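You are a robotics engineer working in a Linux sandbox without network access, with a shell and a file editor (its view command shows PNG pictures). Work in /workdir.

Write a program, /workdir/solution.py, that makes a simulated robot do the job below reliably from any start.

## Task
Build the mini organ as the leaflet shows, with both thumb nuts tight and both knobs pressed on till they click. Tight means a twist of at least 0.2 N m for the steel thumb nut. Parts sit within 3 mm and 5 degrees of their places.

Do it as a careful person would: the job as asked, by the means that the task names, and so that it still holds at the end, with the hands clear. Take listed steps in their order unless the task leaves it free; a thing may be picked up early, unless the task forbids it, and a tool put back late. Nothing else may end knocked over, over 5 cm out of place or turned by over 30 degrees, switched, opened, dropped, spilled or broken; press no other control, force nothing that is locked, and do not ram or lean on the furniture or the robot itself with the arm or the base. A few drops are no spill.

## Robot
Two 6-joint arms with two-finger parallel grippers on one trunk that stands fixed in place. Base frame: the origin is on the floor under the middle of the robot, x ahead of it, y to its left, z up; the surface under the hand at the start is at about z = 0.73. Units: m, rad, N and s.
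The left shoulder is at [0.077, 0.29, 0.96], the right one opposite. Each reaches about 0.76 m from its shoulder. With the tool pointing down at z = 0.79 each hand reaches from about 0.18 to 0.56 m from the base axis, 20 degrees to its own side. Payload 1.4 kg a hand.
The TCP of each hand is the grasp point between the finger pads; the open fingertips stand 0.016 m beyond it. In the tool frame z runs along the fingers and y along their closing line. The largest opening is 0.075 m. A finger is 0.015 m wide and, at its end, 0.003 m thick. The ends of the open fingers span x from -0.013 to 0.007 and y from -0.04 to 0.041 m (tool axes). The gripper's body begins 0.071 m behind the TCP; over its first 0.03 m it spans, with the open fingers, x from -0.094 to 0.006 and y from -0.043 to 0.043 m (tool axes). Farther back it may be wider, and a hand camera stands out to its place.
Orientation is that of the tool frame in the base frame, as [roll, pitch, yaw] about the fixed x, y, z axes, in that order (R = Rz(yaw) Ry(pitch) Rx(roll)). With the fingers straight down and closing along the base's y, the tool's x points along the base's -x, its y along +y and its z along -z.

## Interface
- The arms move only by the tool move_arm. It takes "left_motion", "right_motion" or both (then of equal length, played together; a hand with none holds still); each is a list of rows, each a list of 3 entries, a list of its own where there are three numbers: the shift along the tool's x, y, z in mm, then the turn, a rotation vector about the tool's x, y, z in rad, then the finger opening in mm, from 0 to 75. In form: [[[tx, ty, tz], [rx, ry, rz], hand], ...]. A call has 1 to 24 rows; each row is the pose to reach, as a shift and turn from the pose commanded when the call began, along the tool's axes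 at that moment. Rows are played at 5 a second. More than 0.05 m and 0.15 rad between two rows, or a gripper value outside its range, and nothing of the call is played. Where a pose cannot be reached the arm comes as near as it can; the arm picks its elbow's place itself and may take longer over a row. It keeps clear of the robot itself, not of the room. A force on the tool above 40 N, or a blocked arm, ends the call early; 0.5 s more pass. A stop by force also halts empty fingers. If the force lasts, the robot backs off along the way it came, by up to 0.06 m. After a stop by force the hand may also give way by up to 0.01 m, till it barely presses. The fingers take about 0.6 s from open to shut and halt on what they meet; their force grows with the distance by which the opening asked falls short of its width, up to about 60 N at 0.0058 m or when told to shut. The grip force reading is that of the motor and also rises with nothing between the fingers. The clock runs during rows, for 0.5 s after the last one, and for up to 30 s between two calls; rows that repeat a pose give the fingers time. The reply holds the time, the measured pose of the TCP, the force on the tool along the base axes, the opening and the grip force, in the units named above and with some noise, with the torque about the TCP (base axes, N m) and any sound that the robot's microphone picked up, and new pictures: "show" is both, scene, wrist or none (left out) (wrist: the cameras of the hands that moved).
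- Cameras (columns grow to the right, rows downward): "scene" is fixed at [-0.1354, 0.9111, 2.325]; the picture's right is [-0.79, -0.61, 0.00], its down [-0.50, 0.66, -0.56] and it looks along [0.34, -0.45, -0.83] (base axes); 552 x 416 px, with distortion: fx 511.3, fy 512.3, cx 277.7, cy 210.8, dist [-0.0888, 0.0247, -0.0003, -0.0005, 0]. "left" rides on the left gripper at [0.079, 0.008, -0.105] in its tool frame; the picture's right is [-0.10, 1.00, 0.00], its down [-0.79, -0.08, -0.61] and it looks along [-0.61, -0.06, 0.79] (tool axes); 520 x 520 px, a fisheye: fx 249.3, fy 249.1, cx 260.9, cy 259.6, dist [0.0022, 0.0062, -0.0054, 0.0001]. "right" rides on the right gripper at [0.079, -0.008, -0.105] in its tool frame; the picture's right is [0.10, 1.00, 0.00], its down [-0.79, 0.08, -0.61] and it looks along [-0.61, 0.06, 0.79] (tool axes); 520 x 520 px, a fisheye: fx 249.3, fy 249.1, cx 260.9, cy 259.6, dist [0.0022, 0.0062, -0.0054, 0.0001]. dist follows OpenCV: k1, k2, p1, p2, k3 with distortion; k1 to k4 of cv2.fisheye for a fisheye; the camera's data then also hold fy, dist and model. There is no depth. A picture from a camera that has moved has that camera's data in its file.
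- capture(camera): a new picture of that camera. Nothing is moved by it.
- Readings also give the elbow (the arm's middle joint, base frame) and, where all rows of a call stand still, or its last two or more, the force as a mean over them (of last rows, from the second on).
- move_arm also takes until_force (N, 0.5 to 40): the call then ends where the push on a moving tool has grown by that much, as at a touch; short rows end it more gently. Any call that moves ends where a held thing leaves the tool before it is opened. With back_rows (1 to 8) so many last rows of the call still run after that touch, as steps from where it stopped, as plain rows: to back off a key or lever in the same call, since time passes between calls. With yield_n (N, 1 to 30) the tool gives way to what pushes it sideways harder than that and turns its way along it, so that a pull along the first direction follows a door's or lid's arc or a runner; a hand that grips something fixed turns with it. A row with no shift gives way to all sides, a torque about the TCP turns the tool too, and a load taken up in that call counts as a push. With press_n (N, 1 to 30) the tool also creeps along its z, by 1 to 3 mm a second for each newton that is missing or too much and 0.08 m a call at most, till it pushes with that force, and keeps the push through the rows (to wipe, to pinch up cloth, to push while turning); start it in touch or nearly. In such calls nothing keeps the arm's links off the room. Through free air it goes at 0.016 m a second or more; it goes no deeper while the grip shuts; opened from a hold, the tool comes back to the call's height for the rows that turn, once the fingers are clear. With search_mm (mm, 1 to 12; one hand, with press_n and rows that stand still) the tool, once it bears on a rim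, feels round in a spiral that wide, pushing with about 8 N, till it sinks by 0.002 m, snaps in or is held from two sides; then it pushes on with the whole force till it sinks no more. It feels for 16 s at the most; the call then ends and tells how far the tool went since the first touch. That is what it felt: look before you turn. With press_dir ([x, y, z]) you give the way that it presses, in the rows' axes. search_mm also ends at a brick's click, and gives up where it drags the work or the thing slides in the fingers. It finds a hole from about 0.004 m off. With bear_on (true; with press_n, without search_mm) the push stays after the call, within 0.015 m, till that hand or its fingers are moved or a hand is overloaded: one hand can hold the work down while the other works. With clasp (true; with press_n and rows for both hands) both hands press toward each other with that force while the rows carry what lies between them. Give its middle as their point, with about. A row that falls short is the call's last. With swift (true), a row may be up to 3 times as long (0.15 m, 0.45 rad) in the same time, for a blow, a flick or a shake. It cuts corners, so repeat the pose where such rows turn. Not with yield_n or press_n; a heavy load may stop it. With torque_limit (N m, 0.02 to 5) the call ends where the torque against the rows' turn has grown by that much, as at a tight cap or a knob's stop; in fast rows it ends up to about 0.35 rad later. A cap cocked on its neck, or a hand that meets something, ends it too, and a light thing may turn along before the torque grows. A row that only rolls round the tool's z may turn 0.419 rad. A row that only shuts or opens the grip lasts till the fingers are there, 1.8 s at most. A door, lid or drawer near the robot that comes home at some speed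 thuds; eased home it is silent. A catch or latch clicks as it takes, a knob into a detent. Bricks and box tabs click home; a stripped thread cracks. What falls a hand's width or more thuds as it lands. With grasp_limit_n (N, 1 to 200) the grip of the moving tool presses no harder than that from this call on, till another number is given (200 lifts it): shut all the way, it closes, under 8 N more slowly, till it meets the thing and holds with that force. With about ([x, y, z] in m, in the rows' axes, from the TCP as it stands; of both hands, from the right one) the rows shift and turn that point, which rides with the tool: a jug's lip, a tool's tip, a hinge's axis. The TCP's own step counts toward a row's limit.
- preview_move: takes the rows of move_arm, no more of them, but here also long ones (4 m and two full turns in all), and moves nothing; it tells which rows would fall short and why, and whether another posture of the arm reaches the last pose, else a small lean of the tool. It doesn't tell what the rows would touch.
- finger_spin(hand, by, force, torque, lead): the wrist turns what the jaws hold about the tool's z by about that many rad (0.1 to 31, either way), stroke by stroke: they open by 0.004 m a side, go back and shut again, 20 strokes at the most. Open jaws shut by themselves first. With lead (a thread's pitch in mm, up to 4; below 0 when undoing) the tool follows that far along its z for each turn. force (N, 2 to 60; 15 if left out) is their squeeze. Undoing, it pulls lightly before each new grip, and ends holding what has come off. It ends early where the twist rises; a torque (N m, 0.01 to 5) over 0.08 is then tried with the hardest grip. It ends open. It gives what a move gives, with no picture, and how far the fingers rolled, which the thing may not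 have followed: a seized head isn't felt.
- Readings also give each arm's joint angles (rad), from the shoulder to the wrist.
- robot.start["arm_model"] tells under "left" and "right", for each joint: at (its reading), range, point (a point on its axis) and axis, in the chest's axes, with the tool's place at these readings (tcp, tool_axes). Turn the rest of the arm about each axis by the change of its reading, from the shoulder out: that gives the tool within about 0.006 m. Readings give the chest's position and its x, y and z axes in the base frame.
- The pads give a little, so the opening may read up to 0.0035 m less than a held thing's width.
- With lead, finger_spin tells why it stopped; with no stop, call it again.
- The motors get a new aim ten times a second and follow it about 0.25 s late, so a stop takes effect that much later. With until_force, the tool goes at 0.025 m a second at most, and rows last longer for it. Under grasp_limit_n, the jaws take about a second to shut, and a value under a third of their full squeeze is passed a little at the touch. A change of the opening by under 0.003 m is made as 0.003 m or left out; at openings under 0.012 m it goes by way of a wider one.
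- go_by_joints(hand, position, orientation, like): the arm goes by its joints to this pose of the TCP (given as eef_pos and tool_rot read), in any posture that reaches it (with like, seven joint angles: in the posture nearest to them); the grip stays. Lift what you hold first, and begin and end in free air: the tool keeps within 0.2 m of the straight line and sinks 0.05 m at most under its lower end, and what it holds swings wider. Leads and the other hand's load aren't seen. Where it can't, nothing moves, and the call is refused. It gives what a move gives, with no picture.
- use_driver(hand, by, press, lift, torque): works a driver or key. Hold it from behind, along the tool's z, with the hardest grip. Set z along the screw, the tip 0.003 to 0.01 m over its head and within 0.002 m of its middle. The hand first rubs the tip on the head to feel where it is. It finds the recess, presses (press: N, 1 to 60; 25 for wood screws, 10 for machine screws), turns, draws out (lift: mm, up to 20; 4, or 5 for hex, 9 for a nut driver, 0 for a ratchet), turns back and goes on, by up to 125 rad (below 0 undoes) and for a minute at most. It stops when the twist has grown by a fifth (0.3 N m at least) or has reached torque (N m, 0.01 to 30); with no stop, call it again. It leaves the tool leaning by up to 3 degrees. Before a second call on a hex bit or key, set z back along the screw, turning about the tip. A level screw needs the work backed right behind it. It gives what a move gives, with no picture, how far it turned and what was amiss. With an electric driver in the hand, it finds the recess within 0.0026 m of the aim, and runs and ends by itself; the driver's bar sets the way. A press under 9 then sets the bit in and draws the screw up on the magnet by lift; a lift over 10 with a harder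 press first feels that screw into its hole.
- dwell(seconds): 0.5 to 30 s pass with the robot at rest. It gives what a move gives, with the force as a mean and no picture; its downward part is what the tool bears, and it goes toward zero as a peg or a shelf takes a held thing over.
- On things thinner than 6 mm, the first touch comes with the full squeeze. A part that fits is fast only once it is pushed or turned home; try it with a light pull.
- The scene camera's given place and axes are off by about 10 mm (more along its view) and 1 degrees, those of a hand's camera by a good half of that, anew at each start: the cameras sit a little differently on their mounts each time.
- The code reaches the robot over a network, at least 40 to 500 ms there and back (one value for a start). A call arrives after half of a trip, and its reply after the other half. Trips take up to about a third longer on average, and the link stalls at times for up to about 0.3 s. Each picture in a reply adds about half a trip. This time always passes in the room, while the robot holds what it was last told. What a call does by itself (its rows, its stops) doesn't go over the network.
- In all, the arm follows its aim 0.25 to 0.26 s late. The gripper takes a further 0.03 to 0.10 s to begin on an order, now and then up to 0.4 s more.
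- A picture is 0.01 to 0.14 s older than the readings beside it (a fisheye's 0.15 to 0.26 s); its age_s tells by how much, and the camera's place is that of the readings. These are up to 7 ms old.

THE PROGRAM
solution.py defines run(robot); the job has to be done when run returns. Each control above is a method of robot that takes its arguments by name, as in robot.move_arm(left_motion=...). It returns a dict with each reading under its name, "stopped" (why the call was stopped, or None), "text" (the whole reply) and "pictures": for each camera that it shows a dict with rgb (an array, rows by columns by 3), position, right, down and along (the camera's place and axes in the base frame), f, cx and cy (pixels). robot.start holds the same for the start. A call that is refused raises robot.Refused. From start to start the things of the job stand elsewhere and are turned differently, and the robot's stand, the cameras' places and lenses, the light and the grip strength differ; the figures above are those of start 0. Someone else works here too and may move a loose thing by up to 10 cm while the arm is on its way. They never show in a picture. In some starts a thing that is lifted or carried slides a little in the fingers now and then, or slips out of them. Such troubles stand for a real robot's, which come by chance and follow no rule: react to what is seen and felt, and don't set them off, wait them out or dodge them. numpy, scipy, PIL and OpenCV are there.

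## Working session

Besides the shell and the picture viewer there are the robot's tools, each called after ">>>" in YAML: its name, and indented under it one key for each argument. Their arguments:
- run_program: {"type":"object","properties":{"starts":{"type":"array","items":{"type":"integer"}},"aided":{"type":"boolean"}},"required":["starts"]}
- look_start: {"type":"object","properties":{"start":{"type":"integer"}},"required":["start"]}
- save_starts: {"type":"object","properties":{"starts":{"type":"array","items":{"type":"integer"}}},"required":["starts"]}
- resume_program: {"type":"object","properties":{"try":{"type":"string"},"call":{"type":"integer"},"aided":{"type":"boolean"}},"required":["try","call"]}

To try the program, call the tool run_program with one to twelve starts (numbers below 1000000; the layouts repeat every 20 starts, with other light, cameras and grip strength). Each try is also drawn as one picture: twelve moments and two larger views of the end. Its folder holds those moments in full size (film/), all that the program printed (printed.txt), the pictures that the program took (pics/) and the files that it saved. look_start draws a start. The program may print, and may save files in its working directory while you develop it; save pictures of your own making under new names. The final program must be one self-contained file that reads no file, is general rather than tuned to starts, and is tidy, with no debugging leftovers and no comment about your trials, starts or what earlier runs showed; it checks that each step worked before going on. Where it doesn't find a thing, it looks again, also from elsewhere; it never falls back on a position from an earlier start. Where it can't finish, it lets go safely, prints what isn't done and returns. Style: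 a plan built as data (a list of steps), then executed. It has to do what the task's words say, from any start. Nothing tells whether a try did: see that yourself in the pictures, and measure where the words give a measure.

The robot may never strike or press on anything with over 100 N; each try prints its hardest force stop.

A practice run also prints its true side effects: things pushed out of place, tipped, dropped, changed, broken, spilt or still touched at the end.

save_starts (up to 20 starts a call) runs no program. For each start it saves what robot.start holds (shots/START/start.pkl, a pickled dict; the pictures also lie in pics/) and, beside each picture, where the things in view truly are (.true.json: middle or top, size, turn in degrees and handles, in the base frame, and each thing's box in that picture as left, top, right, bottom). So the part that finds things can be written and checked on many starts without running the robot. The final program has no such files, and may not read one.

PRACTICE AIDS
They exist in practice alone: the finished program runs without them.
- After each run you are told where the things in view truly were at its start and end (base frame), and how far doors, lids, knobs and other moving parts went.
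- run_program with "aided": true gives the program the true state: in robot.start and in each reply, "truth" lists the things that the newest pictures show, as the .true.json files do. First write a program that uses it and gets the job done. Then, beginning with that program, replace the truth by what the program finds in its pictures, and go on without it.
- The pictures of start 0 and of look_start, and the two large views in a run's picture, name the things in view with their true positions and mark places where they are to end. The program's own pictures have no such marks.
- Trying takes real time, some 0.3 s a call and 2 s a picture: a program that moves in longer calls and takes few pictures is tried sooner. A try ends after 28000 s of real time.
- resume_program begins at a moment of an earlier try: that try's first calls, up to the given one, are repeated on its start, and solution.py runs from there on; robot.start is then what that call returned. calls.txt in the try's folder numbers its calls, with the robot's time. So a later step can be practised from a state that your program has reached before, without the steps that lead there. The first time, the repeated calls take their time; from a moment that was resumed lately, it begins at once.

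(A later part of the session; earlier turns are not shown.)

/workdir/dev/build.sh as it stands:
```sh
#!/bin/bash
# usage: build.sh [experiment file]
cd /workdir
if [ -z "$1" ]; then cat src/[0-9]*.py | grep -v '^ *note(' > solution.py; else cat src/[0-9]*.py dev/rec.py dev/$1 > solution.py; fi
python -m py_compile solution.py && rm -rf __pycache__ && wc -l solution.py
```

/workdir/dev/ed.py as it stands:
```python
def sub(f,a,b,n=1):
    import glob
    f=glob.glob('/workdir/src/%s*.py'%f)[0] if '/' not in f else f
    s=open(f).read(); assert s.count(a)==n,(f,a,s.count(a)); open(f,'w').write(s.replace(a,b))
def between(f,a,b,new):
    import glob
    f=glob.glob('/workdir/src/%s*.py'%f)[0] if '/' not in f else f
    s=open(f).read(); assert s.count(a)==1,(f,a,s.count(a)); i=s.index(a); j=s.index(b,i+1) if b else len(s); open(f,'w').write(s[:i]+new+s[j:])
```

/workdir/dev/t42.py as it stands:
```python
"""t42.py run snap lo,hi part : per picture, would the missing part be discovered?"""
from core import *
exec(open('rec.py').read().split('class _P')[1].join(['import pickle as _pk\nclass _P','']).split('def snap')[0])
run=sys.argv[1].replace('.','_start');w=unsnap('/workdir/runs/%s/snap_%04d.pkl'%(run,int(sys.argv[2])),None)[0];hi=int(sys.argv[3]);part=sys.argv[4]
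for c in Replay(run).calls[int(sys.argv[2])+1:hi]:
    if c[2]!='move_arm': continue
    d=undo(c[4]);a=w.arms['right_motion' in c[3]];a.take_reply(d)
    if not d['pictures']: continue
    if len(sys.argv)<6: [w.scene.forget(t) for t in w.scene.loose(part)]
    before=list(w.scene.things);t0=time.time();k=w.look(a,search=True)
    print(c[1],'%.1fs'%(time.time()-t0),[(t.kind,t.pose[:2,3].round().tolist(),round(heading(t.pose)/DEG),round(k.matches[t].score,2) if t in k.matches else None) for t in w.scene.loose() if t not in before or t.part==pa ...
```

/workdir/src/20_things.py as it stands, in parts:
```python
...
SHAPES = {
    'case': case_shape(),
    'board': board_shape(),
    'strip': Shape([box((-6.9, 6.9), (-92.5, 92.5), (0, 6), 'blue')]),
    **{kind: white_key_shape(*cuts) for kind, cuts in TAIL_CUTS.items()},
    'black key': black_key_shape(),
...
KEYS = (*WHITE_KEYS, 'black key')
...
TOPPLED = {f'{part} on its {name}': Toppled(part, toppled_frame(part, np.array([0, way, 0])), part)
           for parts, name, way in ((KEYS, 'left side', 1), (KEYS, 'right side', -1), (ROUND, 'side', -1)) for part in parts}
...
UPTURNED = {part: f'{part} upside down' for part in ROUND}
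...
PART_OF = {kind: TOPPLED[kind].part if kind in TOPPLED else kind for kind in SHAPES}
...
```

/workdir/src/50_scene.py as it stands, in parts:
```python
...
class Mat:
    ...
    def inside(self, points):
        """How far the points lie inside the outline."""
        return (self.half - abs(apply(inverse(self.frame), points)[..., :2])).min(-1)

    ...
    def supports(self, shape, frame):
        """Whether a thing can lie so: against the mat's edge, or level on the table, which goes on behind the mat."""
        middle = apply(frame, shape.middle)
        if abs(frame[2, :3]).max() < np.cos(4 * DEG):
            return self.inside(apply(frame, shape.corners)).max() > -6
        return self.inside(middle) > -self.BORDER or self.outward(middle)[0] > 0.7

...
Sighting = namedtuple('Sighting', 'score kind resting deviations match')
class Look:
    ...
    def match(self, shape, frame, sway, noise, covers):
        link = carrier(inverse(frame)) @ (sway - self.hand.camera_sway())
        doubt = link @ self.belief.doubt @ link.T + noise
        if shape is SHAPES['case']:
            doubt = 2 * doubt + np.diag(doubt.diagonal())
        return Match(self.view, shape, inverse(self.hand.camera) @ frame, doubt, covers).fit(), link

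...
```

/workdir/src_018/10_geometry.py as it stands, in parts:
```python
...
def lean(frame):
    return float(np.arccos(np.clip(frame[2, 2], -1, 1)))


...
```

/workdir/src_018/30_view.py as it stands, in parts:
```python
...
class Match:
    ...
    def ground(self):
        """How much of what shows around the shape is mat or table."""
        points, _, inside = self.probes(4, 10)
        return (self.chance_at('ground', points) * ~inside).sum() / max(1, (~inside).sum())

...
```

View /workdir/dev/v/a.png

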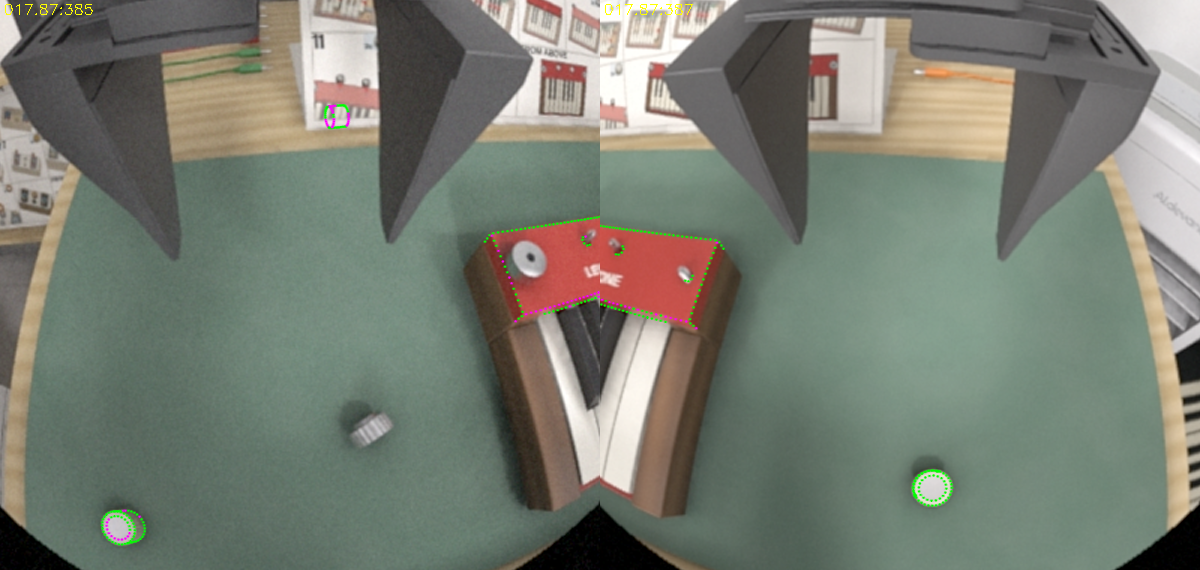

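```bash
cd /workdir/dev; sed -i "s/round(k.matches\[t\].score,2) if t in k.matches else None/(round(float(k.matches[t].score),2),round(float(k.matches[t].ground()),2),round(float(k.matches[t].holes),2)) if t in k.matches else None/" t42.py; python t42.py 017.87 361 410 nut | grep knob; ls ../runs/017_start87/snap*
```

```text
385 2.4s [('knob on its side', [617.0, 126.0], -5, (1.55, 0.65, 0.5)), ('nut on its side', [334.0, 130.0], -64, (1.65, 0.84, 0.5))]
387 1.6s [('knob on its side', [620.0, -278.0], 6, (1.45, 0.62, 0.5))]
405 1.9s [('knob on its side', [619.0, 127.0], 175, (1.44, 0.64, 0.5))]
../runs/017_start87/snap_0015.pkl
../runs/017_start87/snap_0038.pkl
../runs/017_start87/snap_0049.pkl
../runs/017_start87/snap_0064.pkl
../runs/017_start87/snap_0076.pkl
../runs/017_start87/snap_0087.pkl
../runs/017_start87/snap_0098.pkl
../runs/017_start87/snap_0109.pkl
../runs/017_start87/snap_0131.pkl
../runs/017_start87/snap_0156.pkl
../runs/017_start87/snap_0181.pkl
../runs/017_start87/snap_0205.pkl
../runs/017_start87/snap_0217.pkl
../runs/017_start87/snap_0242.pkl
../runs/017_start87/snap_0253.pkl
../runs/017_start87/snap_0264.pkl
../runs/017_start87/snap_0274.pkl
../runs/017_start87/snap_0285.pkl
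../runs/017_start87/snap_0297.pkl
../runs/017_start87/snap_0361.pkl
../runs/017_start87/snap_0481.pkl
../runs/017_start87/snap_0509.pkl
../runs/017_start87/snap_0561.pkl
../runs/017_start87/snap_0562.pkl
```

```bash
cd /workdir/dev; python - <<'E'
from ed import *
between('50',"        on_mat = kind == 'case' or","    def identify","""        if kind in ('nut', *UPTURNED.values()) and match.holes < 0.3:
            return None
        mat, least = self.scene.mat, {'black key': 1.28, 'nut on its side': 1.36}.get(kind, 1.45)
        score = match.score - 0.07 * lean(resting) - 0.04 * (kind in UPTURNED.values())
        if kind != 'case' and mat.inside(resting[:3, 3]) <= 0:
            outward, least = mat.outward(resting[:3, 3]), 1.45
            if (PART_OF[kind] in KEYS and match.ends < 0.35 or not mat.supports(SHAPES[kind], self.hand.camera @ match.pose)
                    or match.ground() < (0.75 if kind in TOPPLED and outward[0] > 0.7 else 0.3)):
                return None
            score += 0.12 * outward @ (resting @ TOPPLED[kind].frame)[:3, 2] if kind in TOPPLED else 0
        return Sighting(score, kind, resting, deviations, match) if score > least else None

""")
E
python t42.py 017.87 361 410 nut | grep -c "nut on"; cat mock2.py | head -60; time python mock2.py 017.92 017.82
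```

```text
12
"""whole plan without pictures: mock2.py run.start ..."""
from mock import *
import core, time, io, contextlib, traceback
for arg in sys.argv[1:]:
    r,w=world('w/%s.pkl'%arg if os.path.exists('w/%s.pkl'%arg) else sorted(glob.glob('/workdir/runs/%s/snap*'%arg.replace('.','_start')))[0]);w.scene.surveyed=True;w.scene.last_loss=None
    t0=time.process_time();log=io.StringIO();times=[]
    with contextlib.redirect_stdout(log):
        plan=make_plan()[1:]
        try:
            while plan and attempt(r,w,plan[0]): plan.pop(0);times.append(int(r.t))
        except Exception: print(traceback.format_exc());sys.stderr.write(traceback.format_exc())
    open('/tmp/mock_%s.txt'%arg,'w').write(log.getvalue())
    print(arg,'left',len(plan),plan and plan[0].name,'calls',r.n,'t %.0f'%r.t,'cpu %.0f'%(time.process_time()-t0),'picks',log.getvalue().count('shut'),[l for l in log.getvalue().split('\n') if l.startswith('Trouble')][:2],flush=True)
017.92 left 0 [] calls 412 t 1116 cpu 71 picks 30 []
017.82 left 0 [] calls 390 t 1053 cpu 40 picks 27 []
real	1m51.372s
user	1m46.371s
sys	0m4.946s
```

```bash
cd /workdir; cat src/60_motion.py src/70_grasps.py
```

```text
# ---------------------------------------------------------------- moving an arm

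WIDE_OPEN = 75.
PADS = (0, 0, FINGER_TIP - 5)
TRAVEL_HEIGHT = MAT_TOP + 122


class Stuck(Exception):
    """Something that was tried has not worked."""


@lru_cache(maxsize=None)
def gripper_outline(gap):
    """Points around the gripper, from levels of z, half the width and the values of x."""
    fingers = [(16, 2.5, (7, -6)), (2, 4.5, (7, -17)), (-13, 7.5, (7, -28)), (-27, 13.5, (7, -41)), (-41, 18.5, (7, -54)), (-57, 24.5, (7, -66))]
    levels = [(z, gap / 2 + y, xs) for z, y, xs in fingers] + [(-70, 45, (7, -95)), (-105, 45, (7, -95)), (-150, 40, (7, -95))]
    return np.array([(x, side * y, z) for z, y, xs in levels for x in xs for side in (1, -1)])


def off_chest(x, y, z):
    """How far points are from the robot's chest."""
    over_or_under = np.maximum(z - CHEST_TOP, CHEST_BOTTOM - z).clip(0)
    return np.maximum(np.hypot((x - CHEST_FRONT).clip(0), over_or_under), abs(y) - CHEST_SIDE - 20)


def aloft(tools, most=1000.):
    """The tool poses lifted to where a hand and its load pass over the work, or by so much on the way there.

    Near the robot's chest the way leads outward and higher, and fingers that point back at it are turned down.
    """
    high = np.array(tools).reshape(-1, 4, 4)
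    x, z = high[:, 0, 3], high[:, 2, 3]
    outward = (CHEST_FRONT + 100 - x).clip(0)
    rise = (TRAVEL_HEIGHT + 0.3 * (CHEST_FRONT + 200 - x - outward).clip(0) - z).clip(1)
    share = (most / rise).clip(0, 1)
    angles = share * (np.arcsin(-high[:, 0, 2]) - 10 * DEG).clip(0)
    high[:, :3, :3] = Rotation.from_rotvec(np.outer(angles, (0, -1, 0))).as_matrix() @ high[:, :3, :3]
    x += share * outward
    z += share * rise
    return high.reshape(np.shape(tools))


class Arm(Hand):
    """A hand that can be moved. Goals are true poses of the tool; commands are what the robot is told.

    Each joint rests short of its command by a droop that changes slowly, by its friction and by what it pushes.
    """

    FRICTION = np.array([2.6, 5.9, 3., 2.5, 2., 2.8]) / 1000
    STIFFNESS = np.array([80, 80, 80, 10, 10, 10]) * 1000.
    MOST_ROWS = 22

    def __init__(self, robot, belief, name):
        super().__init__(belief, robot.start, name)
        self.robot, self.reply, self.sounds = robot, robot.start, ''
        self.command, self.opening = self.reading, WIDE_OPEN
        self.droop, self.trail = np.zeros(6), np.zeros(6)
        self.usable = (self.chain.limits + (0.02, -0.02)).T

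    def strain(self, tools, gap=WIDE_OPEN):
        """How awkward each of a stack of tool poses is; endless where it cannot be taken."""
        tools = np.reshape(tools, (-1, 4, 4))
        base, flange = (inverse(nudged(np.eye(4), self.errors[part])) for part in (self.BASE, self.FLANGE))
        joints = self.chain.solve(base @ tools @ flange) - self.joint_errors(self.chain.home)
        spare = np.minimum(joints - self.chain.limits[:, 0], self.chain.limits[:, 1] - joints).min(1) - 0.04
        bent = joints[:, 2] - 0.61
        points = np.vstack([self.mount[:3, 3], gripper_outline(round(gap))])
        x, y, z = (tools[:, :3, :3] @ points.T + tools[:, :3, 3:]).transpose(1, 0, 2)
        radii = np.r_[26, np.zeros(len(points) - 1)]
        off_body = off_chest(x, y, z) - radii - 9
        off_shoulder = np.hypot(x - self.chain.points[0, 0], y - self.chain.points[0, 1]) - radii - 74
        own_side = tools[:, 1, 3] * self.side + (tools[:, 0, 3] - 180).clip(50, 220)
        margins = np.array([spare / 0.15, bent / 0.4, off_body.min(1) / 15, off_shoulder.min(1) / 20, own_side / 100])
        return np.where((margins > 0).all(0), 3 * ((1 - margins).clip(0) ** 2).sum(0), np.inf)

    def joints_for(self, tool):
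        """The joint readings at which the tool truly has a pose."""
        reading = tool @ inverse(self.pose) @ self.reading
        for _ in range(4):
            reading = reading @ inverse(self.corrected(reading, self.chain.solve(reading)[0])) @ tool
        return self.chain.solve(reading)[0]

    def trailing(self, trail, change):
        """How far friction keeps the joints behind their command, once that has changed by so much."""
        full = self.FRICTION * np.sign(change)
        return full + (trail - full) * np.exp(-abs(change) / (1.5 * self.FRICTION))

    def yielding(self, joints, push, at=PADS):
        """How far the joints give while a point of the tool pushes with a force."""
        tool, points, axes = self.chain.forward(joints)
        return np.cross(axes, apply(tool, at) - points) @ push / self.STIFFNESS

    def take_reply(self, reply):
        """Takes in the readings, and tells whether the call ran to its end."""
        self.reply = reply
        self.sounds += str(reply.get('heard', ''))
        self.take_readings(reply)
        if reply['stopped'] or 'as far as' in reply['text']:
            self.command, self.trail, self.reply = self.reading, np.zeros(6), dict(reply, pictures={})
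            return False
        return True

    def play(self, commands, touching=False, **options):
        """Sends one call of rows. Unless the hand may touch something, the droop is learnt from it."""
        steps = [offset(self.command, command) for command in commands]
        told = self.chain.solve([self.command] + commands)
        rows = [[step[:3].tolist(), step[3:].tolist(), float(self.opening)] for step in steps]
        reply = self.robot.move_arm(**{self.name + '_motion': rows}, **options)
        self.command = pose(commands[-1][:3, 3], rot(rotvec(commands[-1])))
        if not self.take_reply(reply):
            return False
        for change in np.diff(told, axis=0):
            self.trail = self.trailing(self.trail, change)
        if not touching:
            surplus = told[-1] - self.chain.solve(self.reading)[0] - self.trail - self.droop
            self.droop = (self.droop + min(0.4 + length(told[-1] - told[0]), 0.8) * surplus).clip(-0.04, 0.04)
        return True

    def legs(self, start, end, pace):
        """Eased rows from one command to another, in pieces that fit into a call. The wrist keeps off the shoulder."""
        first, last = self.chain.solve([start, end])
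        wrist = apply(inverse(self.chain.tool), self.chain.centre)
        spokes = [(apply(frame, wrist) - self.chain.points[0])[:2] for frame in (start, end)]
        errors = [offset(self.chain.forward(joints)[0], frame) for joints, frame in ((first, start), (last, end))]

        def between(share):
            frame = nudged(self.chain.forward(first + share * (last - first))[0], errors[0] + share * (errors[1] - errors[0]))
            straight = start + share * (end - start)
            spoke = spokes[0] + share * (spokes[1] - spokes[0])
            least = min(length(spokes[0]) + share * (length(spokes[1]) - length(spokes[0])), 240)
            return shift(*apply(straight - frame, wrist)[:2] + unit(spoke) * max(least - length(spoke), 0), (straight - frame)[2, 3]) @ frame

        marks = [between(share) for share in np.linspace(0, 1, 17)]
        needed = 16 * np.pi / 2 * max(max(length(step[:3]) / pace, length(step[3:]) / 0.14) for step in map(offset, marks, marks[1:]))
        count = max(needed, min(1 + 3 * np.sqrt(needed), 10))
        pieces = int(np.ceil(count / self.MOST_ROWS))
        eased = (1 - np.cos(np.linspace(0, np.pi, int(np.ceil(count / pieces)) + 1)[1:])) / 2
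        return [[between((piece + share) / pieces) for share in eased] for piece in range(pieces)]

    def go(self, *tools, push=(0, 0, 0), pace=40., touching=False, **options):
        """Goes through the poses, coming to rest at each, and tells whether nothing stopped it."""
        touching = touching or any(push)
        start, trail, rows = self.command, self.trail, []
        for tool in tools:
            wanted, told = self.joints_for(tool), self.chain.solve(start)[0]
            aim, joints = wanted + self.droop + self.yielding(wanted, push), told
            for _ in range(8):
                joints = aim + self.trailing(trail, joints - told)
            end = self.chain.forward(joints.clip(*self.usable))[0]
            for leg in self.legs(start, end, pace):
                if len(rows + leg) > self.MOST_ROWS:
                    if not self.play(rows, touching):
                        return False
                    rows = []
                rows += leg
            start, trail = end, self.trailing(trail, joints - told)
        return self.play(rows + rows[-1:], touching, **options)

    def travel(self, tool, **options):
        """Goes to a pose by way of the free air over the table."""
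        far = length((tool - self.pose)[:2, 3]) > 25 or length(offset(self.pose, tool)[3:]) > 0.2
        above = [aloft(end) for end in (self.pose, tool) if far and end[2, 3] < aloft(end)[2, 3] - 12]
        return self.go(*above, tool, **options)

    def rise(self, **options):
        return self.go(aloft(shift(z=10) @ self.pose), **options)

    def miss(self, tool):
        """Where the fingertips are, from where a pose of the tool would have them."""
        return apply(self.pose - tool, (0, 0, FINGER_TIP))

    def set_fingers(self, opening, **options):
        self.opening = min(opening, WIDE_OPEN)
        return self.play([self.command], touching=True, **options)

    def sweep(self, tools, push=(0, 0, 0), at=PADS, **options):
        """Lets the fingers come to their opening, then goes through poses close to each other without a rest."""
        commands, told, trail = [self.command], self.chain.solve(self.command)[0], self.trail
        for wanted in map(self.joints_for, tools):
            aim = wanted + self.droop + self.yielding(wanted, push, at)
            trail = self.trailing(trail, aim + trail - told)
            told = aim + trail
            commands.append(self.chain.forward(told.clip(*self.usable))[0])
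        return self.play(commands + commands[-1:], touching=True, swift=True, **options)

    @property
    def twist(self):
        """The torque with which the hand turns something clockwise, in N m."""
        return self.reply[self.name + '_wrist_torque'][2]

    def picture(self):
        """The picture that came with the last move, or else a new one."""
        if self.name not in self.reply['pictures']:
            self.play([self.command], touching=True)
            return self.robot.capture(camera=self.name)['pictures'][self.name]
        return self.reply['pictures'][self.name]

    def viewpoint(self, place, yaw):
        """A pose from which the camera looks down on a place, as nearly along the yaw as is easy."""
        options = list(itertools.product(range(-80, 241, 40), range(-10, 41, 10), range(-90, 91, 30)))
        tools = aloft([flat(*place[:2], MAT_TOP + 139 + max(pitch, 0), yaw + aside * DEG) @ shift(-back) @ pointing(0, pitch * DEG)
                       for back, pitch, aside in options])
        cameras = tools @ self.mount
        eyes = cameras[:, :3, 3]
        ahead = (unit((*place[:2], MAT_TOP) - eyes) * cameras[:, :3, 2]).sum(1)
        costs = self.strain(tools) + abs(np.array(options)) @ (1 / 100, 1 / 60, 1 / 60) + 10 * (0.8 - ahead).clip(0)
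        costs += (CHEST_FRONT + 20 - eyes[:, 0]).clip(0) / 8
        return tools[costs.argmin()] if np.isfinite(costs.min()) else None

    def park(self):
        rest = shift(270, self.side * 400, MAT_TOP + 200) @ pointing(self.side * 0.3, 0.15)
        if length((rest - self.pose)[:3, 3]) > 30:
            self.travel(rest)


# ---------------------------------------------------------------- choosing grasps and places

# A grasp has the tool's pose in the thing's frame, the width that it spans, its cost, how the thing
# has to lean when it is put down, and the kind that it is after that.
Grasp = namedtuple('Grasp', 'tool width cost rest outcome')
Move = namedtuple('Move', 'cost thing arm grasp taken place seat')
HOVER = 70.


def holds(kind):
    """Where an upright thing may be taken: the fingertips' place, the width there, the tool's yaw, and a cost."""
    if kind in WHITE_KEYS:
        left, right = TAIL_CUTS[kind]
        middle, width = (right - left) / 2, 22.3 - left - right
        return ([((x, middle, z), width, 0, cost) for x, z, cost in ((-12, 4, 0), (-2, 4, 0.1), (-8, 9.5, 0.15), (22, 5, 0.4), (52, 4, 0.9))]
                + [((-48, 0, 5), 22.3, 0, 0.9)])
    return {
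        'black key': [((x, 0, z), 10.3, 0, cost) for x, z, cost in ((0, 17.5, 0), (-25, 17.5, 0.5), (33, 6, 0.9))],
        'strip': [((0, y, 0.8), 13.8, 90, abs(y) / 80) for y in (0, 25, -25, 50, -50)],
        'board': [((0, 0, 7), 23.8, 0, 0), ((0, 0, 6), 13.6, 90, 0.1)],
        'cover': [((0, y, z), 58.5, 90, abs(y) / 70 + z / 30) for y in (0, 23.5, -23.5, 50, -50, 80, -80) for z in (2.5, 5.2)],
        'nut': [((0, 0, 4.5), 24, yaw, 0) for yaw in range(0, 180, 30)],
        'knob': [((0, 0, 4.5), 21.5, yaw, 0) for yaw in range(0, 180, 30)],
        'case': [((-89, y, 14), 6, 90, 0) for y in (0, 20, -20, 40, -40, 60, -60)]
        + [((x, y, 22), 23.2, 0, 0.3) for x in (-78, -45, -10) for y in (106.1, -106.1)],
    }[kind]


def upright_grasps(kind):
    for (tips, width, yaw, cost), flip, pitch in itertools.product(holds(kind), (0, 180), (-37, -30, -20, -10, 0, 5, 10, 20, 30, 38, 45)):
        tool = shift(*tips) @ shift(z=5 * abs(np.sin(pitch * DEG))) @ pointing((yaw + flip) * DEG, pitch * DEG) @ shift(z=-FINGER_TIP)
        if all(gripper_shape(round(width + 2)).distance(apply(inverse(tool @ shift(x)), SHAPES[kind].points)).min() > 0 for x in (-2, 2)):
            yield Grasp(tool, width, cost + (abs(pitch) / 12 if kind in ROUND else abs(pitch - 4) / 70), np.eye(4), kind)


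# How a toppled part is taken, in its upright frame: the point between the pads, how far the tips go beyond it,
# the way that they close, the width, and the leans from which the part falls on by itself.
TOPPLED_HOLDS = {
    **dict.fromkeys(WHITE_KEYS, [((x, 0, 8), 3, (0, 0, 1), 16, (32,)) for x in (-42, -5)]),
    'black key': [((-13, 0, 21.4), 1.5, (0.987, 0, 0.16), 67, (10,)), ((-5, 0, 13.4), 1.5, (0, 0, 1), 26.8, ())],
    'nut': [((0, 0, 8.5), 5, (1, 0, 0), 24, (15, 30)), ((0, 0, 7), 5, (0, 0, 1), 14, ())],
    'knob': [((0, 0, 8), 5, (1, 0, 0), 21.5, (15, 30)), ((0, 0, 7.9), 5, (0, 0, 1), 15.8, ())],
    'nut upside down': [((0, 0, 7), 1, (1, 0, 0), 24, (6, 13))],
    'knob upside down': [((0, 0, 7.8), 2, (1, 0, 0), 21.5, (10, 20))],
}


def toppled_grasps(kind):
    """The grasps that turn a toppled part towards upright, and those that only move it to where that is easier."""
    part, frame, turned = TOPPLED[kind]
    upturned = turned != part
    fall = frame @ inverse(TOPPLED[turned].frame) if upturned else frame
    pitches = (-29, -15, 0, 15, 30) if part == 'black key' else (-37, -28, -15, 0, 15, 30, 44)
    for (point, depth, closing, width, leans), yaw, pitch in itertools.product(
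            TOPPLED_HOLDS[kind if upturned else part], range(0, 360, 30 if upturned else 180), pitches):
        across = frame[:3, :3] @ closing
< truncated lines 272-322 >
...(12., off_chest(*apply(tool, gripper_outline(round(gap))).T).min() - 6)
        for kind, frame in bodies:
            shape, between = OBSTACLES[kind], inverse(frame) @ tool
            if length(between[:3, 3] - shape.middle) < shape.radius + 170:
                points = apply(between, gripper.points)
                points = points[shape.bounds.distance(points) < 12]
                if len(points):
                    least = min(least, shape.distance(points).min(), gripper.distance(apply(inverse(between), shape.points)).min())
        corners = apply(tool, gripper.corners)
        return least if (corners[:, 2] > self.scene.mat.floor(corners)).all() else -1.

    def others(self, thing):
        return [(other.kind, other.pose) for other in self.scene.things if other is not thing]

    def opening(self, thing, frame, tool, width):
        """The opening that leaves the fingers most room around a thing at a pose, and that room."""
        bodies, best = self.others(thing) + [(thing.kind, frame)], (width + 6, -9.)
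        for gap in sorted({min(WIDE_OPEN, width + extra) for extra in (26, 18, 12, 7)}, reverse=True):
            if best[1] < (gap - width) / 2:
                best = max(best, (gap, self.room(frame @ tool, gap, bodies)), key=lambda option: option[1])
        return best

    def drop(self, thing, seat, grasp, heights):
        """The first of some heights over its seat at which the fingers have room to let the thing go; else endless."""
        return next((height for height in heights
                     if self.room(self.scene.case.pose @ shift(z=height) @ seat @ grasp.tool, grasp.width + 4, self.others(thing)) > 0), np.inf)

    @staticmethod
    def strain(arm, tools, width):
        """How awkward it is to come down to each of the poses, with the fingers open for a certain width."""
        return np.maximum(arm.strain(tools, min(width + 12, WIDE_OPEN)), 0.5 * arm.strain(aloft(tools))).reshape(tools.shape[:-2])

    def pickups(self, thing, slants, choice=None):
        """All ways to take the thing up, as moves that lead nowhere yet."""
        options = [(grasp, askew(grasp, *slant), length(slant) / 12 + 9 * (abs(slant[0]) > most_slant(thing.kind)))
                   for grasp in choice or grasps(thing.kind) for slant in slants]
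        tools, width = thing.pose @ np.array([option[1] for option in options]), max(option[0].width for option in options)
        strains = np.array([self.strain(arm, tools, width) for arm in self.arms]) + [option[2] for option in options]
        for failed in thing.failed_grasps:
            strains += 1 + 3 / (1 + (((tools - thing.pose @ failed) * (2, 2, 2, 1 / 15)) ** 2).sum((1, 2)))
        strains[:, tools[:, 2, 2] > -0.55] = np.inf
        strains[:, [rolled(taken) and apply(taken, (0, 0, FINGER_TIP))[2] + abs(taken[2, 1]) * grasp.width / 2 > thing.shape.high[2] - 4.5
                    for grasp, taken, _ in options]] = np.inf
        moves = []
        for number in np.argsort(strains.min(0) + [option[0].cost for option in options])[:70]:
            grasp, taken, _ = options[number]
            room = self.opening(thing, thing.pose, taken, grasp.width)[1] if np.isfinite(strains[:, number]).any() else 0
            if room > 1:
                straightened = taken @ inverse(grasp.tool)
                hit = self.in_the_way(thing, thing.pose @ straightened) if abs(heading(straightened)) > 0.1 else []
                cost = grasp.cost + max(0, 4 / room - 0.8) + 1.5 * len(hit) + 3 * (self.scene.case in hit)
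                moves += [Move(cost + strain, thing, arm, grasp, taken, None, None)
                          for arm, strain in zip(self.arms, strains[:, number]) if np.isfinite(strain)]
        return moves

    def seatings(self, thing, seat):
        """All ways to set the thing on its seat, as moves that start nowhere yet."""
        part, moves = thing.part, []
        turns = 12 if part in ROUND else 2 if part in ('strip', 'board') else 1
        seats = np.array([seat @ turn(z=2 * np.pi * number / turns) for number in range(turns)])
        tools = (self.scene.case.pose @ seats)[:, None] @ np.array([grasp.tool for grasp in grasps(part)])
        drops = (0, 3, 6.8) if part in WHITE_KEYS else (0, 2)
        for arm in self.arms:
            for grasp, strains in zip(grasps(part), self.strain(arm, tools, WIDE_OPEN).T):
                for number in np.argsort(strains)[:min(4, np.isfinite(strains).sum())]:
                    cost = 1.5 * strains[number] + 2 * grasp.cost + self.drop(thing, seats[number], grasp, drops) / 10
                    cost += max(np.pi - lean(grasp.tool) - self.FLATTEST_VIEW, 0) / (2 * DEG)
                    if np.isfinite(cost):
                        moves.append(Move(cost, thing, arm, grasp, None, None, seats[number]))
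                        break
        return moves

    def spots(self, thing, outcome, reserved):
        """The free places on the mat for what a thing will be, and a cost for how tight each is."""
        mat, shape = self.scene.mat, SHAPES[outcome]
        free = ((mat.inside(mat.cells) > -4) & (mat.cells[..., 0] > CHEST_FRONT + 35)).astype(np.uint8)
        for corners in [apply(frame, SHAPES[kind].corners) for kind, frame in self.others(thing)] + reserved:
            cv2.fillConvexPoly(free, cv2.convexHull(np.round((corners - mat.cells[0, 0])[:, :2] / mat.CELL).astype(np.int32)), 0)
        clear = cv2.distanceTransform(free, cv2.DIST_L2, 3) * mat.CELL
        outline = np.array(list(itertools.product(*(np.linspace(low, high, int(2 + (high - low) / 18))
                                                    for low, high in zip(shape.low[:2], shape.high[:2])), [0])))
        stride = 6 if thing.part in ROUND else 3
        cells = np.argwhere(clear[::stride, ::stride] > 14) * stride
        frames, costs = [], []
        for yaw in np.arange(0, 360, 30 if thing.part in ROUND else 15) * DEG + heading(mat.frame):
            steps = np.round(apply(turn(z=yaw), outline)[:, :2] / mat.CELL).astype(int) @ (1, clear.shape[1])
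            gaps = clear.take(steps[:, None] + cells @ (clear.shape[1], 1), mode='clip').min(0)
            kept = (gaps > 13) & ((gaps < 26) | (cells % 6 == 0).all(1))
            frames += [flat(*mat.cells[row, column], yaw) for row, column in cells[kept]]
            costs += list(((36 if outcome == thing.kind else 70) - gaps[kept]).clip(0) / 12)
        return np.reshape(frames, (-1, 4, 4)), np.array(costs)

    def cheapest_at(self, moves, frames):
        """For each frame, the least cost of one of the moves with the thing put there, and that move's number."""
        tools = [move.grasp.rest @ move.grasp.tool for move in moves]
        rows = 2 if moves[0].grasp.outcome in ROUND else slice(3)
        unlike = {(moves[n].arm, *tools[n][rows, :3].round(2).flat, round(tools[n][1, 3] / 120)): n
                  for n in np.argsort([-move.cost for move in moves])}
        best = list(unlike.values())
        costs = np.array([moves[n].cost + self.strain(moves[n].arm, frames @ tools[n], moves[n].grasp.width) for n in best])
        return costs.min(0), np.array(best)[costs.argmin(0)]

    def reach_cost(self, frames):
        """How hard it is to work straight down on the studs and shafts, with the case at each of the frames."""
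        total = 0
        for x, y, toll in ((STUD_X, STUD_Y, 1), (SHAFT_X, SHAFT_Y, 0.12)):
            for side in (1, -1):
                total += np.min([arm.strain(frames @ shift(x, side * y, 85) @ pointing(-0.3 * arm.side, pitch * DEG)) + pitch * toll
                                 for arm in self.arms for pitch in (0, 5, 10, 20)], axis=0).clip(0, 20)
        return total

    @staticmethod
    def swept(thing, frame):
        """The corners of the area that a thing crosses as it slides to a frame, with a margin."""
        corners = thing.shape.bounds.corners + 15 * np.sign(thing.shape.bounds.corners)
        return np.vstack([apply(thing.pose, corners), apply(frame, corners)])

    def in_the_way(self, thing, frame):
        hull = ConvexHull(self.swept(thing, frame)[:, :2]).equations
        return [other for other in self.scene.things if other is not thing and not other.parent
                and (apply(other.pose, other.shape.points)[:, :2] @ hull[:, :2].T + hull[:, 2]).max(1).min() < 0]

    def handy_place(self):
        """Where the case is best worked on, weighing the reach against the trouble of getting it there."""
        case = self.scene.case
        steps = np.array(list(itertools.product(range(-140, 1, 10), range(-130, 131, 10))))
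        frames = np.array([shift(*step) @ case.pose for step in steps])
        costs = self.reach_cost(frames) + np.linalg.norm(steps, axis=1) / 100 + steps.any(1)
        costs[[self.scene.mat.inside(apply(frame, case.shape.bounds.corners)).min() < -7 or frame[0, 3] < 335 for frame in frames]] += 99
        return min((cost + sum(0.7 + (other.kind in WHITE_KEYS) for other in self.in_the_way(case, frame)), n, frame)
                   for n, (cost, frame) in enumerate(zip(costs, frames)) if cost < costs.min() + 4)[2]

    def plan_pull(self, frame):
        """The best move that draws the case to a frame, held where the pull does not turn it; or None."""
        case = self.scene.case
        way = unit((inverse(case.pose) @ frame)[:3, 3])
        ahead = [grasp._replace(cost=grasp.cost + abs(np.cross(way, tips)[2]) / 20)
                 for grasp in grasps('case') for tips in [apply(grasp.tool, (0, 0, FINGER_TIP))] if way @ tips > 70]
        moves = [move._replace(cost=move.cost + self.strain(move.arm, frame @ move.grasp.tool, move.grasp.width), place=frame)
                 for move in self.pickups(case, self.SLANTS[:1], ahead)]
        return min((move for move in moves if np.isfinite(move.cost)), key=lambda move: move.cost, default=None)

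    def plan_rake(self, thing):
        """The best move that draws a far thing nearer with both fingertips behind it, or None."""
        middle, moves = apply(thing.pose, thing.shape.middle), []
        across = wrapped(2 * heading(thing.pose) + np.pi * (thing.part in KEYS)) / 2
        behind = flat(*middle[:2], self.scene.mat.floor(middle) + 6, across)
        behind = behind @ shift(apply(inverse(behind) @ thing.pose, thing.shape.corners)[:, 0].max() + 20)
        for step in itertools.product(range(-200, -20, 25), (0, 25, -25, 50, -50)):
            place = shift(*step) @ thing.pose
            others = self.in_the_way(thing, place)
            if self.scene.case not in others and self.scene.mat.inside(apply(place, thing.shape.corners)).min() > 0:
                for arm, pitch in itertools.product(self.arms, (10, 20, 30, 38)):
                    tool = behind @ pointing(0, pitch * DEG) @ shift(z=-FINGER_TIP)
                    cost = arm.strain([tool, shift(*step) @ tool]).sum() + len(others) + abs(step[1] / step[0]) * 4 + pitch / 50
                    cost += abs(length((place[:3, 3] - arm.chain.points[0])[:2]) - 400) / 15
                    if np.isfinite(cost) and self.room(tool, WIDE_OPEN, self.others(None)) > 1:
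                        moves.append(Move(cost, thing, arm, None, inverse(thing.pose) @ tool, place, None))
        return min(moves, key=lambda move: move.cost, default=None)

    def plan_put(self, pickups, seatings, reserved):
        """The best of the pickups with a free spot to end at, from which the thing can be taken on; or None."""
        thing, outcome = pickups[0].thing, pickups[0].grasp.outcome
        frames, costs = self.spots(thing, outcome, list(reserved))
        if not len(frames):
            return None
        first, numbers = self.cheapest_at(pickups, frames)
        if not seatings or outcome in TOPPLED:
            seatings = [Move(grasp.cost, thing, arm, grasp._replace(rest=np.eye(4)), None, None, None)
                        for arm in self.arms for grasp in grasps(outcome) if outcome in PARTS or grasp.outcome != outcome]
        relays = [Move(grasp.cost + 2 * self.DETOUR, thing, arm, grasp._replace(rest=np.eye(4)), None, None, None)
                  for arm in {move.arm for move in seatings} - {move.arm for move in pickups} for grasp in grasps(outcome)]
        costs += first + self.cheapest_at(seatings + relays, frames)[0].clip(0, 14) + self.DETOUR
        costs += sum(np.linalg.norm((frames - end.pose)[:, :2, 3], axis=1) for end in (thing, self.scene.case)) / 1500
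        for number in np.argsort(costs)[:min(300, np.isfinite(costs).sum())]:
            move = pickups[numbers[number]]._replace(cost=costs[number], place=frames[number])
            if self.room(shift(z=3) @ move.place @ move.grasp.rest @ move.grasp.tool, move.grasp.width + 7, self.others(thing)) > 3:
                return move
        return None

    def plan(self, thing, seat, reserved=(), beat=np.inf):
        """The best next move for a thing, or None. Without a seat it is only put out of the reserved areas."""
        pickups = self.pickups(thing, self.SLANTS[:1])
        if min((move.cost for move in pickups), default=9) > 2.5:
            pickups += self.pickups(thing, self.SLANTS[1:])
        seatings = [] if seat is None else self.seatings(thing, seat)
        moves = [pickup._replace(cost=pickup.cost + seating.cost, seat=seating.seat) for pickup in pickups for seating in seatings
                 if pickup.arm is seating.arm and pickup.grasp is seating.grasp and not rolled(pickup.taken)]
        for outcome in sorted({move.grasp.outcome for move in pickups if seatings or seat is None}):
            some = [move for move in pickups if move.grasp.outcome == outcome]
            least = min(move.cost for move in some) + min((move.cost for move in seatings), default=0)
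            if least + self.DETOUR < min([move.cost for move in moves] + [beat]):
                moves += filter(None, [self.plan_put(some, seatings, reserved)])
        return min((move for move in moves if move.cost < beat), key=lambda move: move.cost, default=None)

    def plan_strokes(self, middle):
        """The best arm and axis for turning a nut, and the yaws at which the clockwise strokes begin and end.

        The axis leans toward the shoulder where the nut is too far for an upright hand.
        """
        yaws, options = np.arange(2 * np.pi, -2 * np.pi, -0.1), []
        for arm, angle in itertools.product(self.arms, (0, 2, 4, 6, 9, 12, 16)):
            axis = shift(*middle) @ turn(*unit(np.cross(middle - arm.chain.points[0], UP)) * angle * DEG)
            strains = self.strain(arm, np.array([around_nut(axis, yaw) for yaw in yaws]), WIDE_OPEN) + angle / 2
            for count in range(14, 38):
                worst = np.lib.stride_tricks.sliding_window_view(strains, count).max(1)
                options.append((worst.min() + 100 / count, arm, axis, yaws[worst.argmin()], yaws[worst.argmin() + count - 1]))
        cost, *best = min(options, key=lambda option: option[0])
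        return best if np.isfinite(cost) else None
```

```bash
cd /workdir; cat dev/x4.py; dev/build.sh x4.py; rm -rf src_018; cp -r src src_019
```

```text
T_MAX = 1700
_attempt = attempt
def attempt(robot, builder, step):
    note('STEP', step.name)
    if robot.t > T_MAX and 'hands' not in step.name: return False
    ok = _attempt(robot, builder, step); snap(builder)
    if not ok: print('FAILED', step.name); note('FAILED', step.name)
    return True
ATTEMPTS = 3
def experiment(r): _run(r)
2472 solution.py
```

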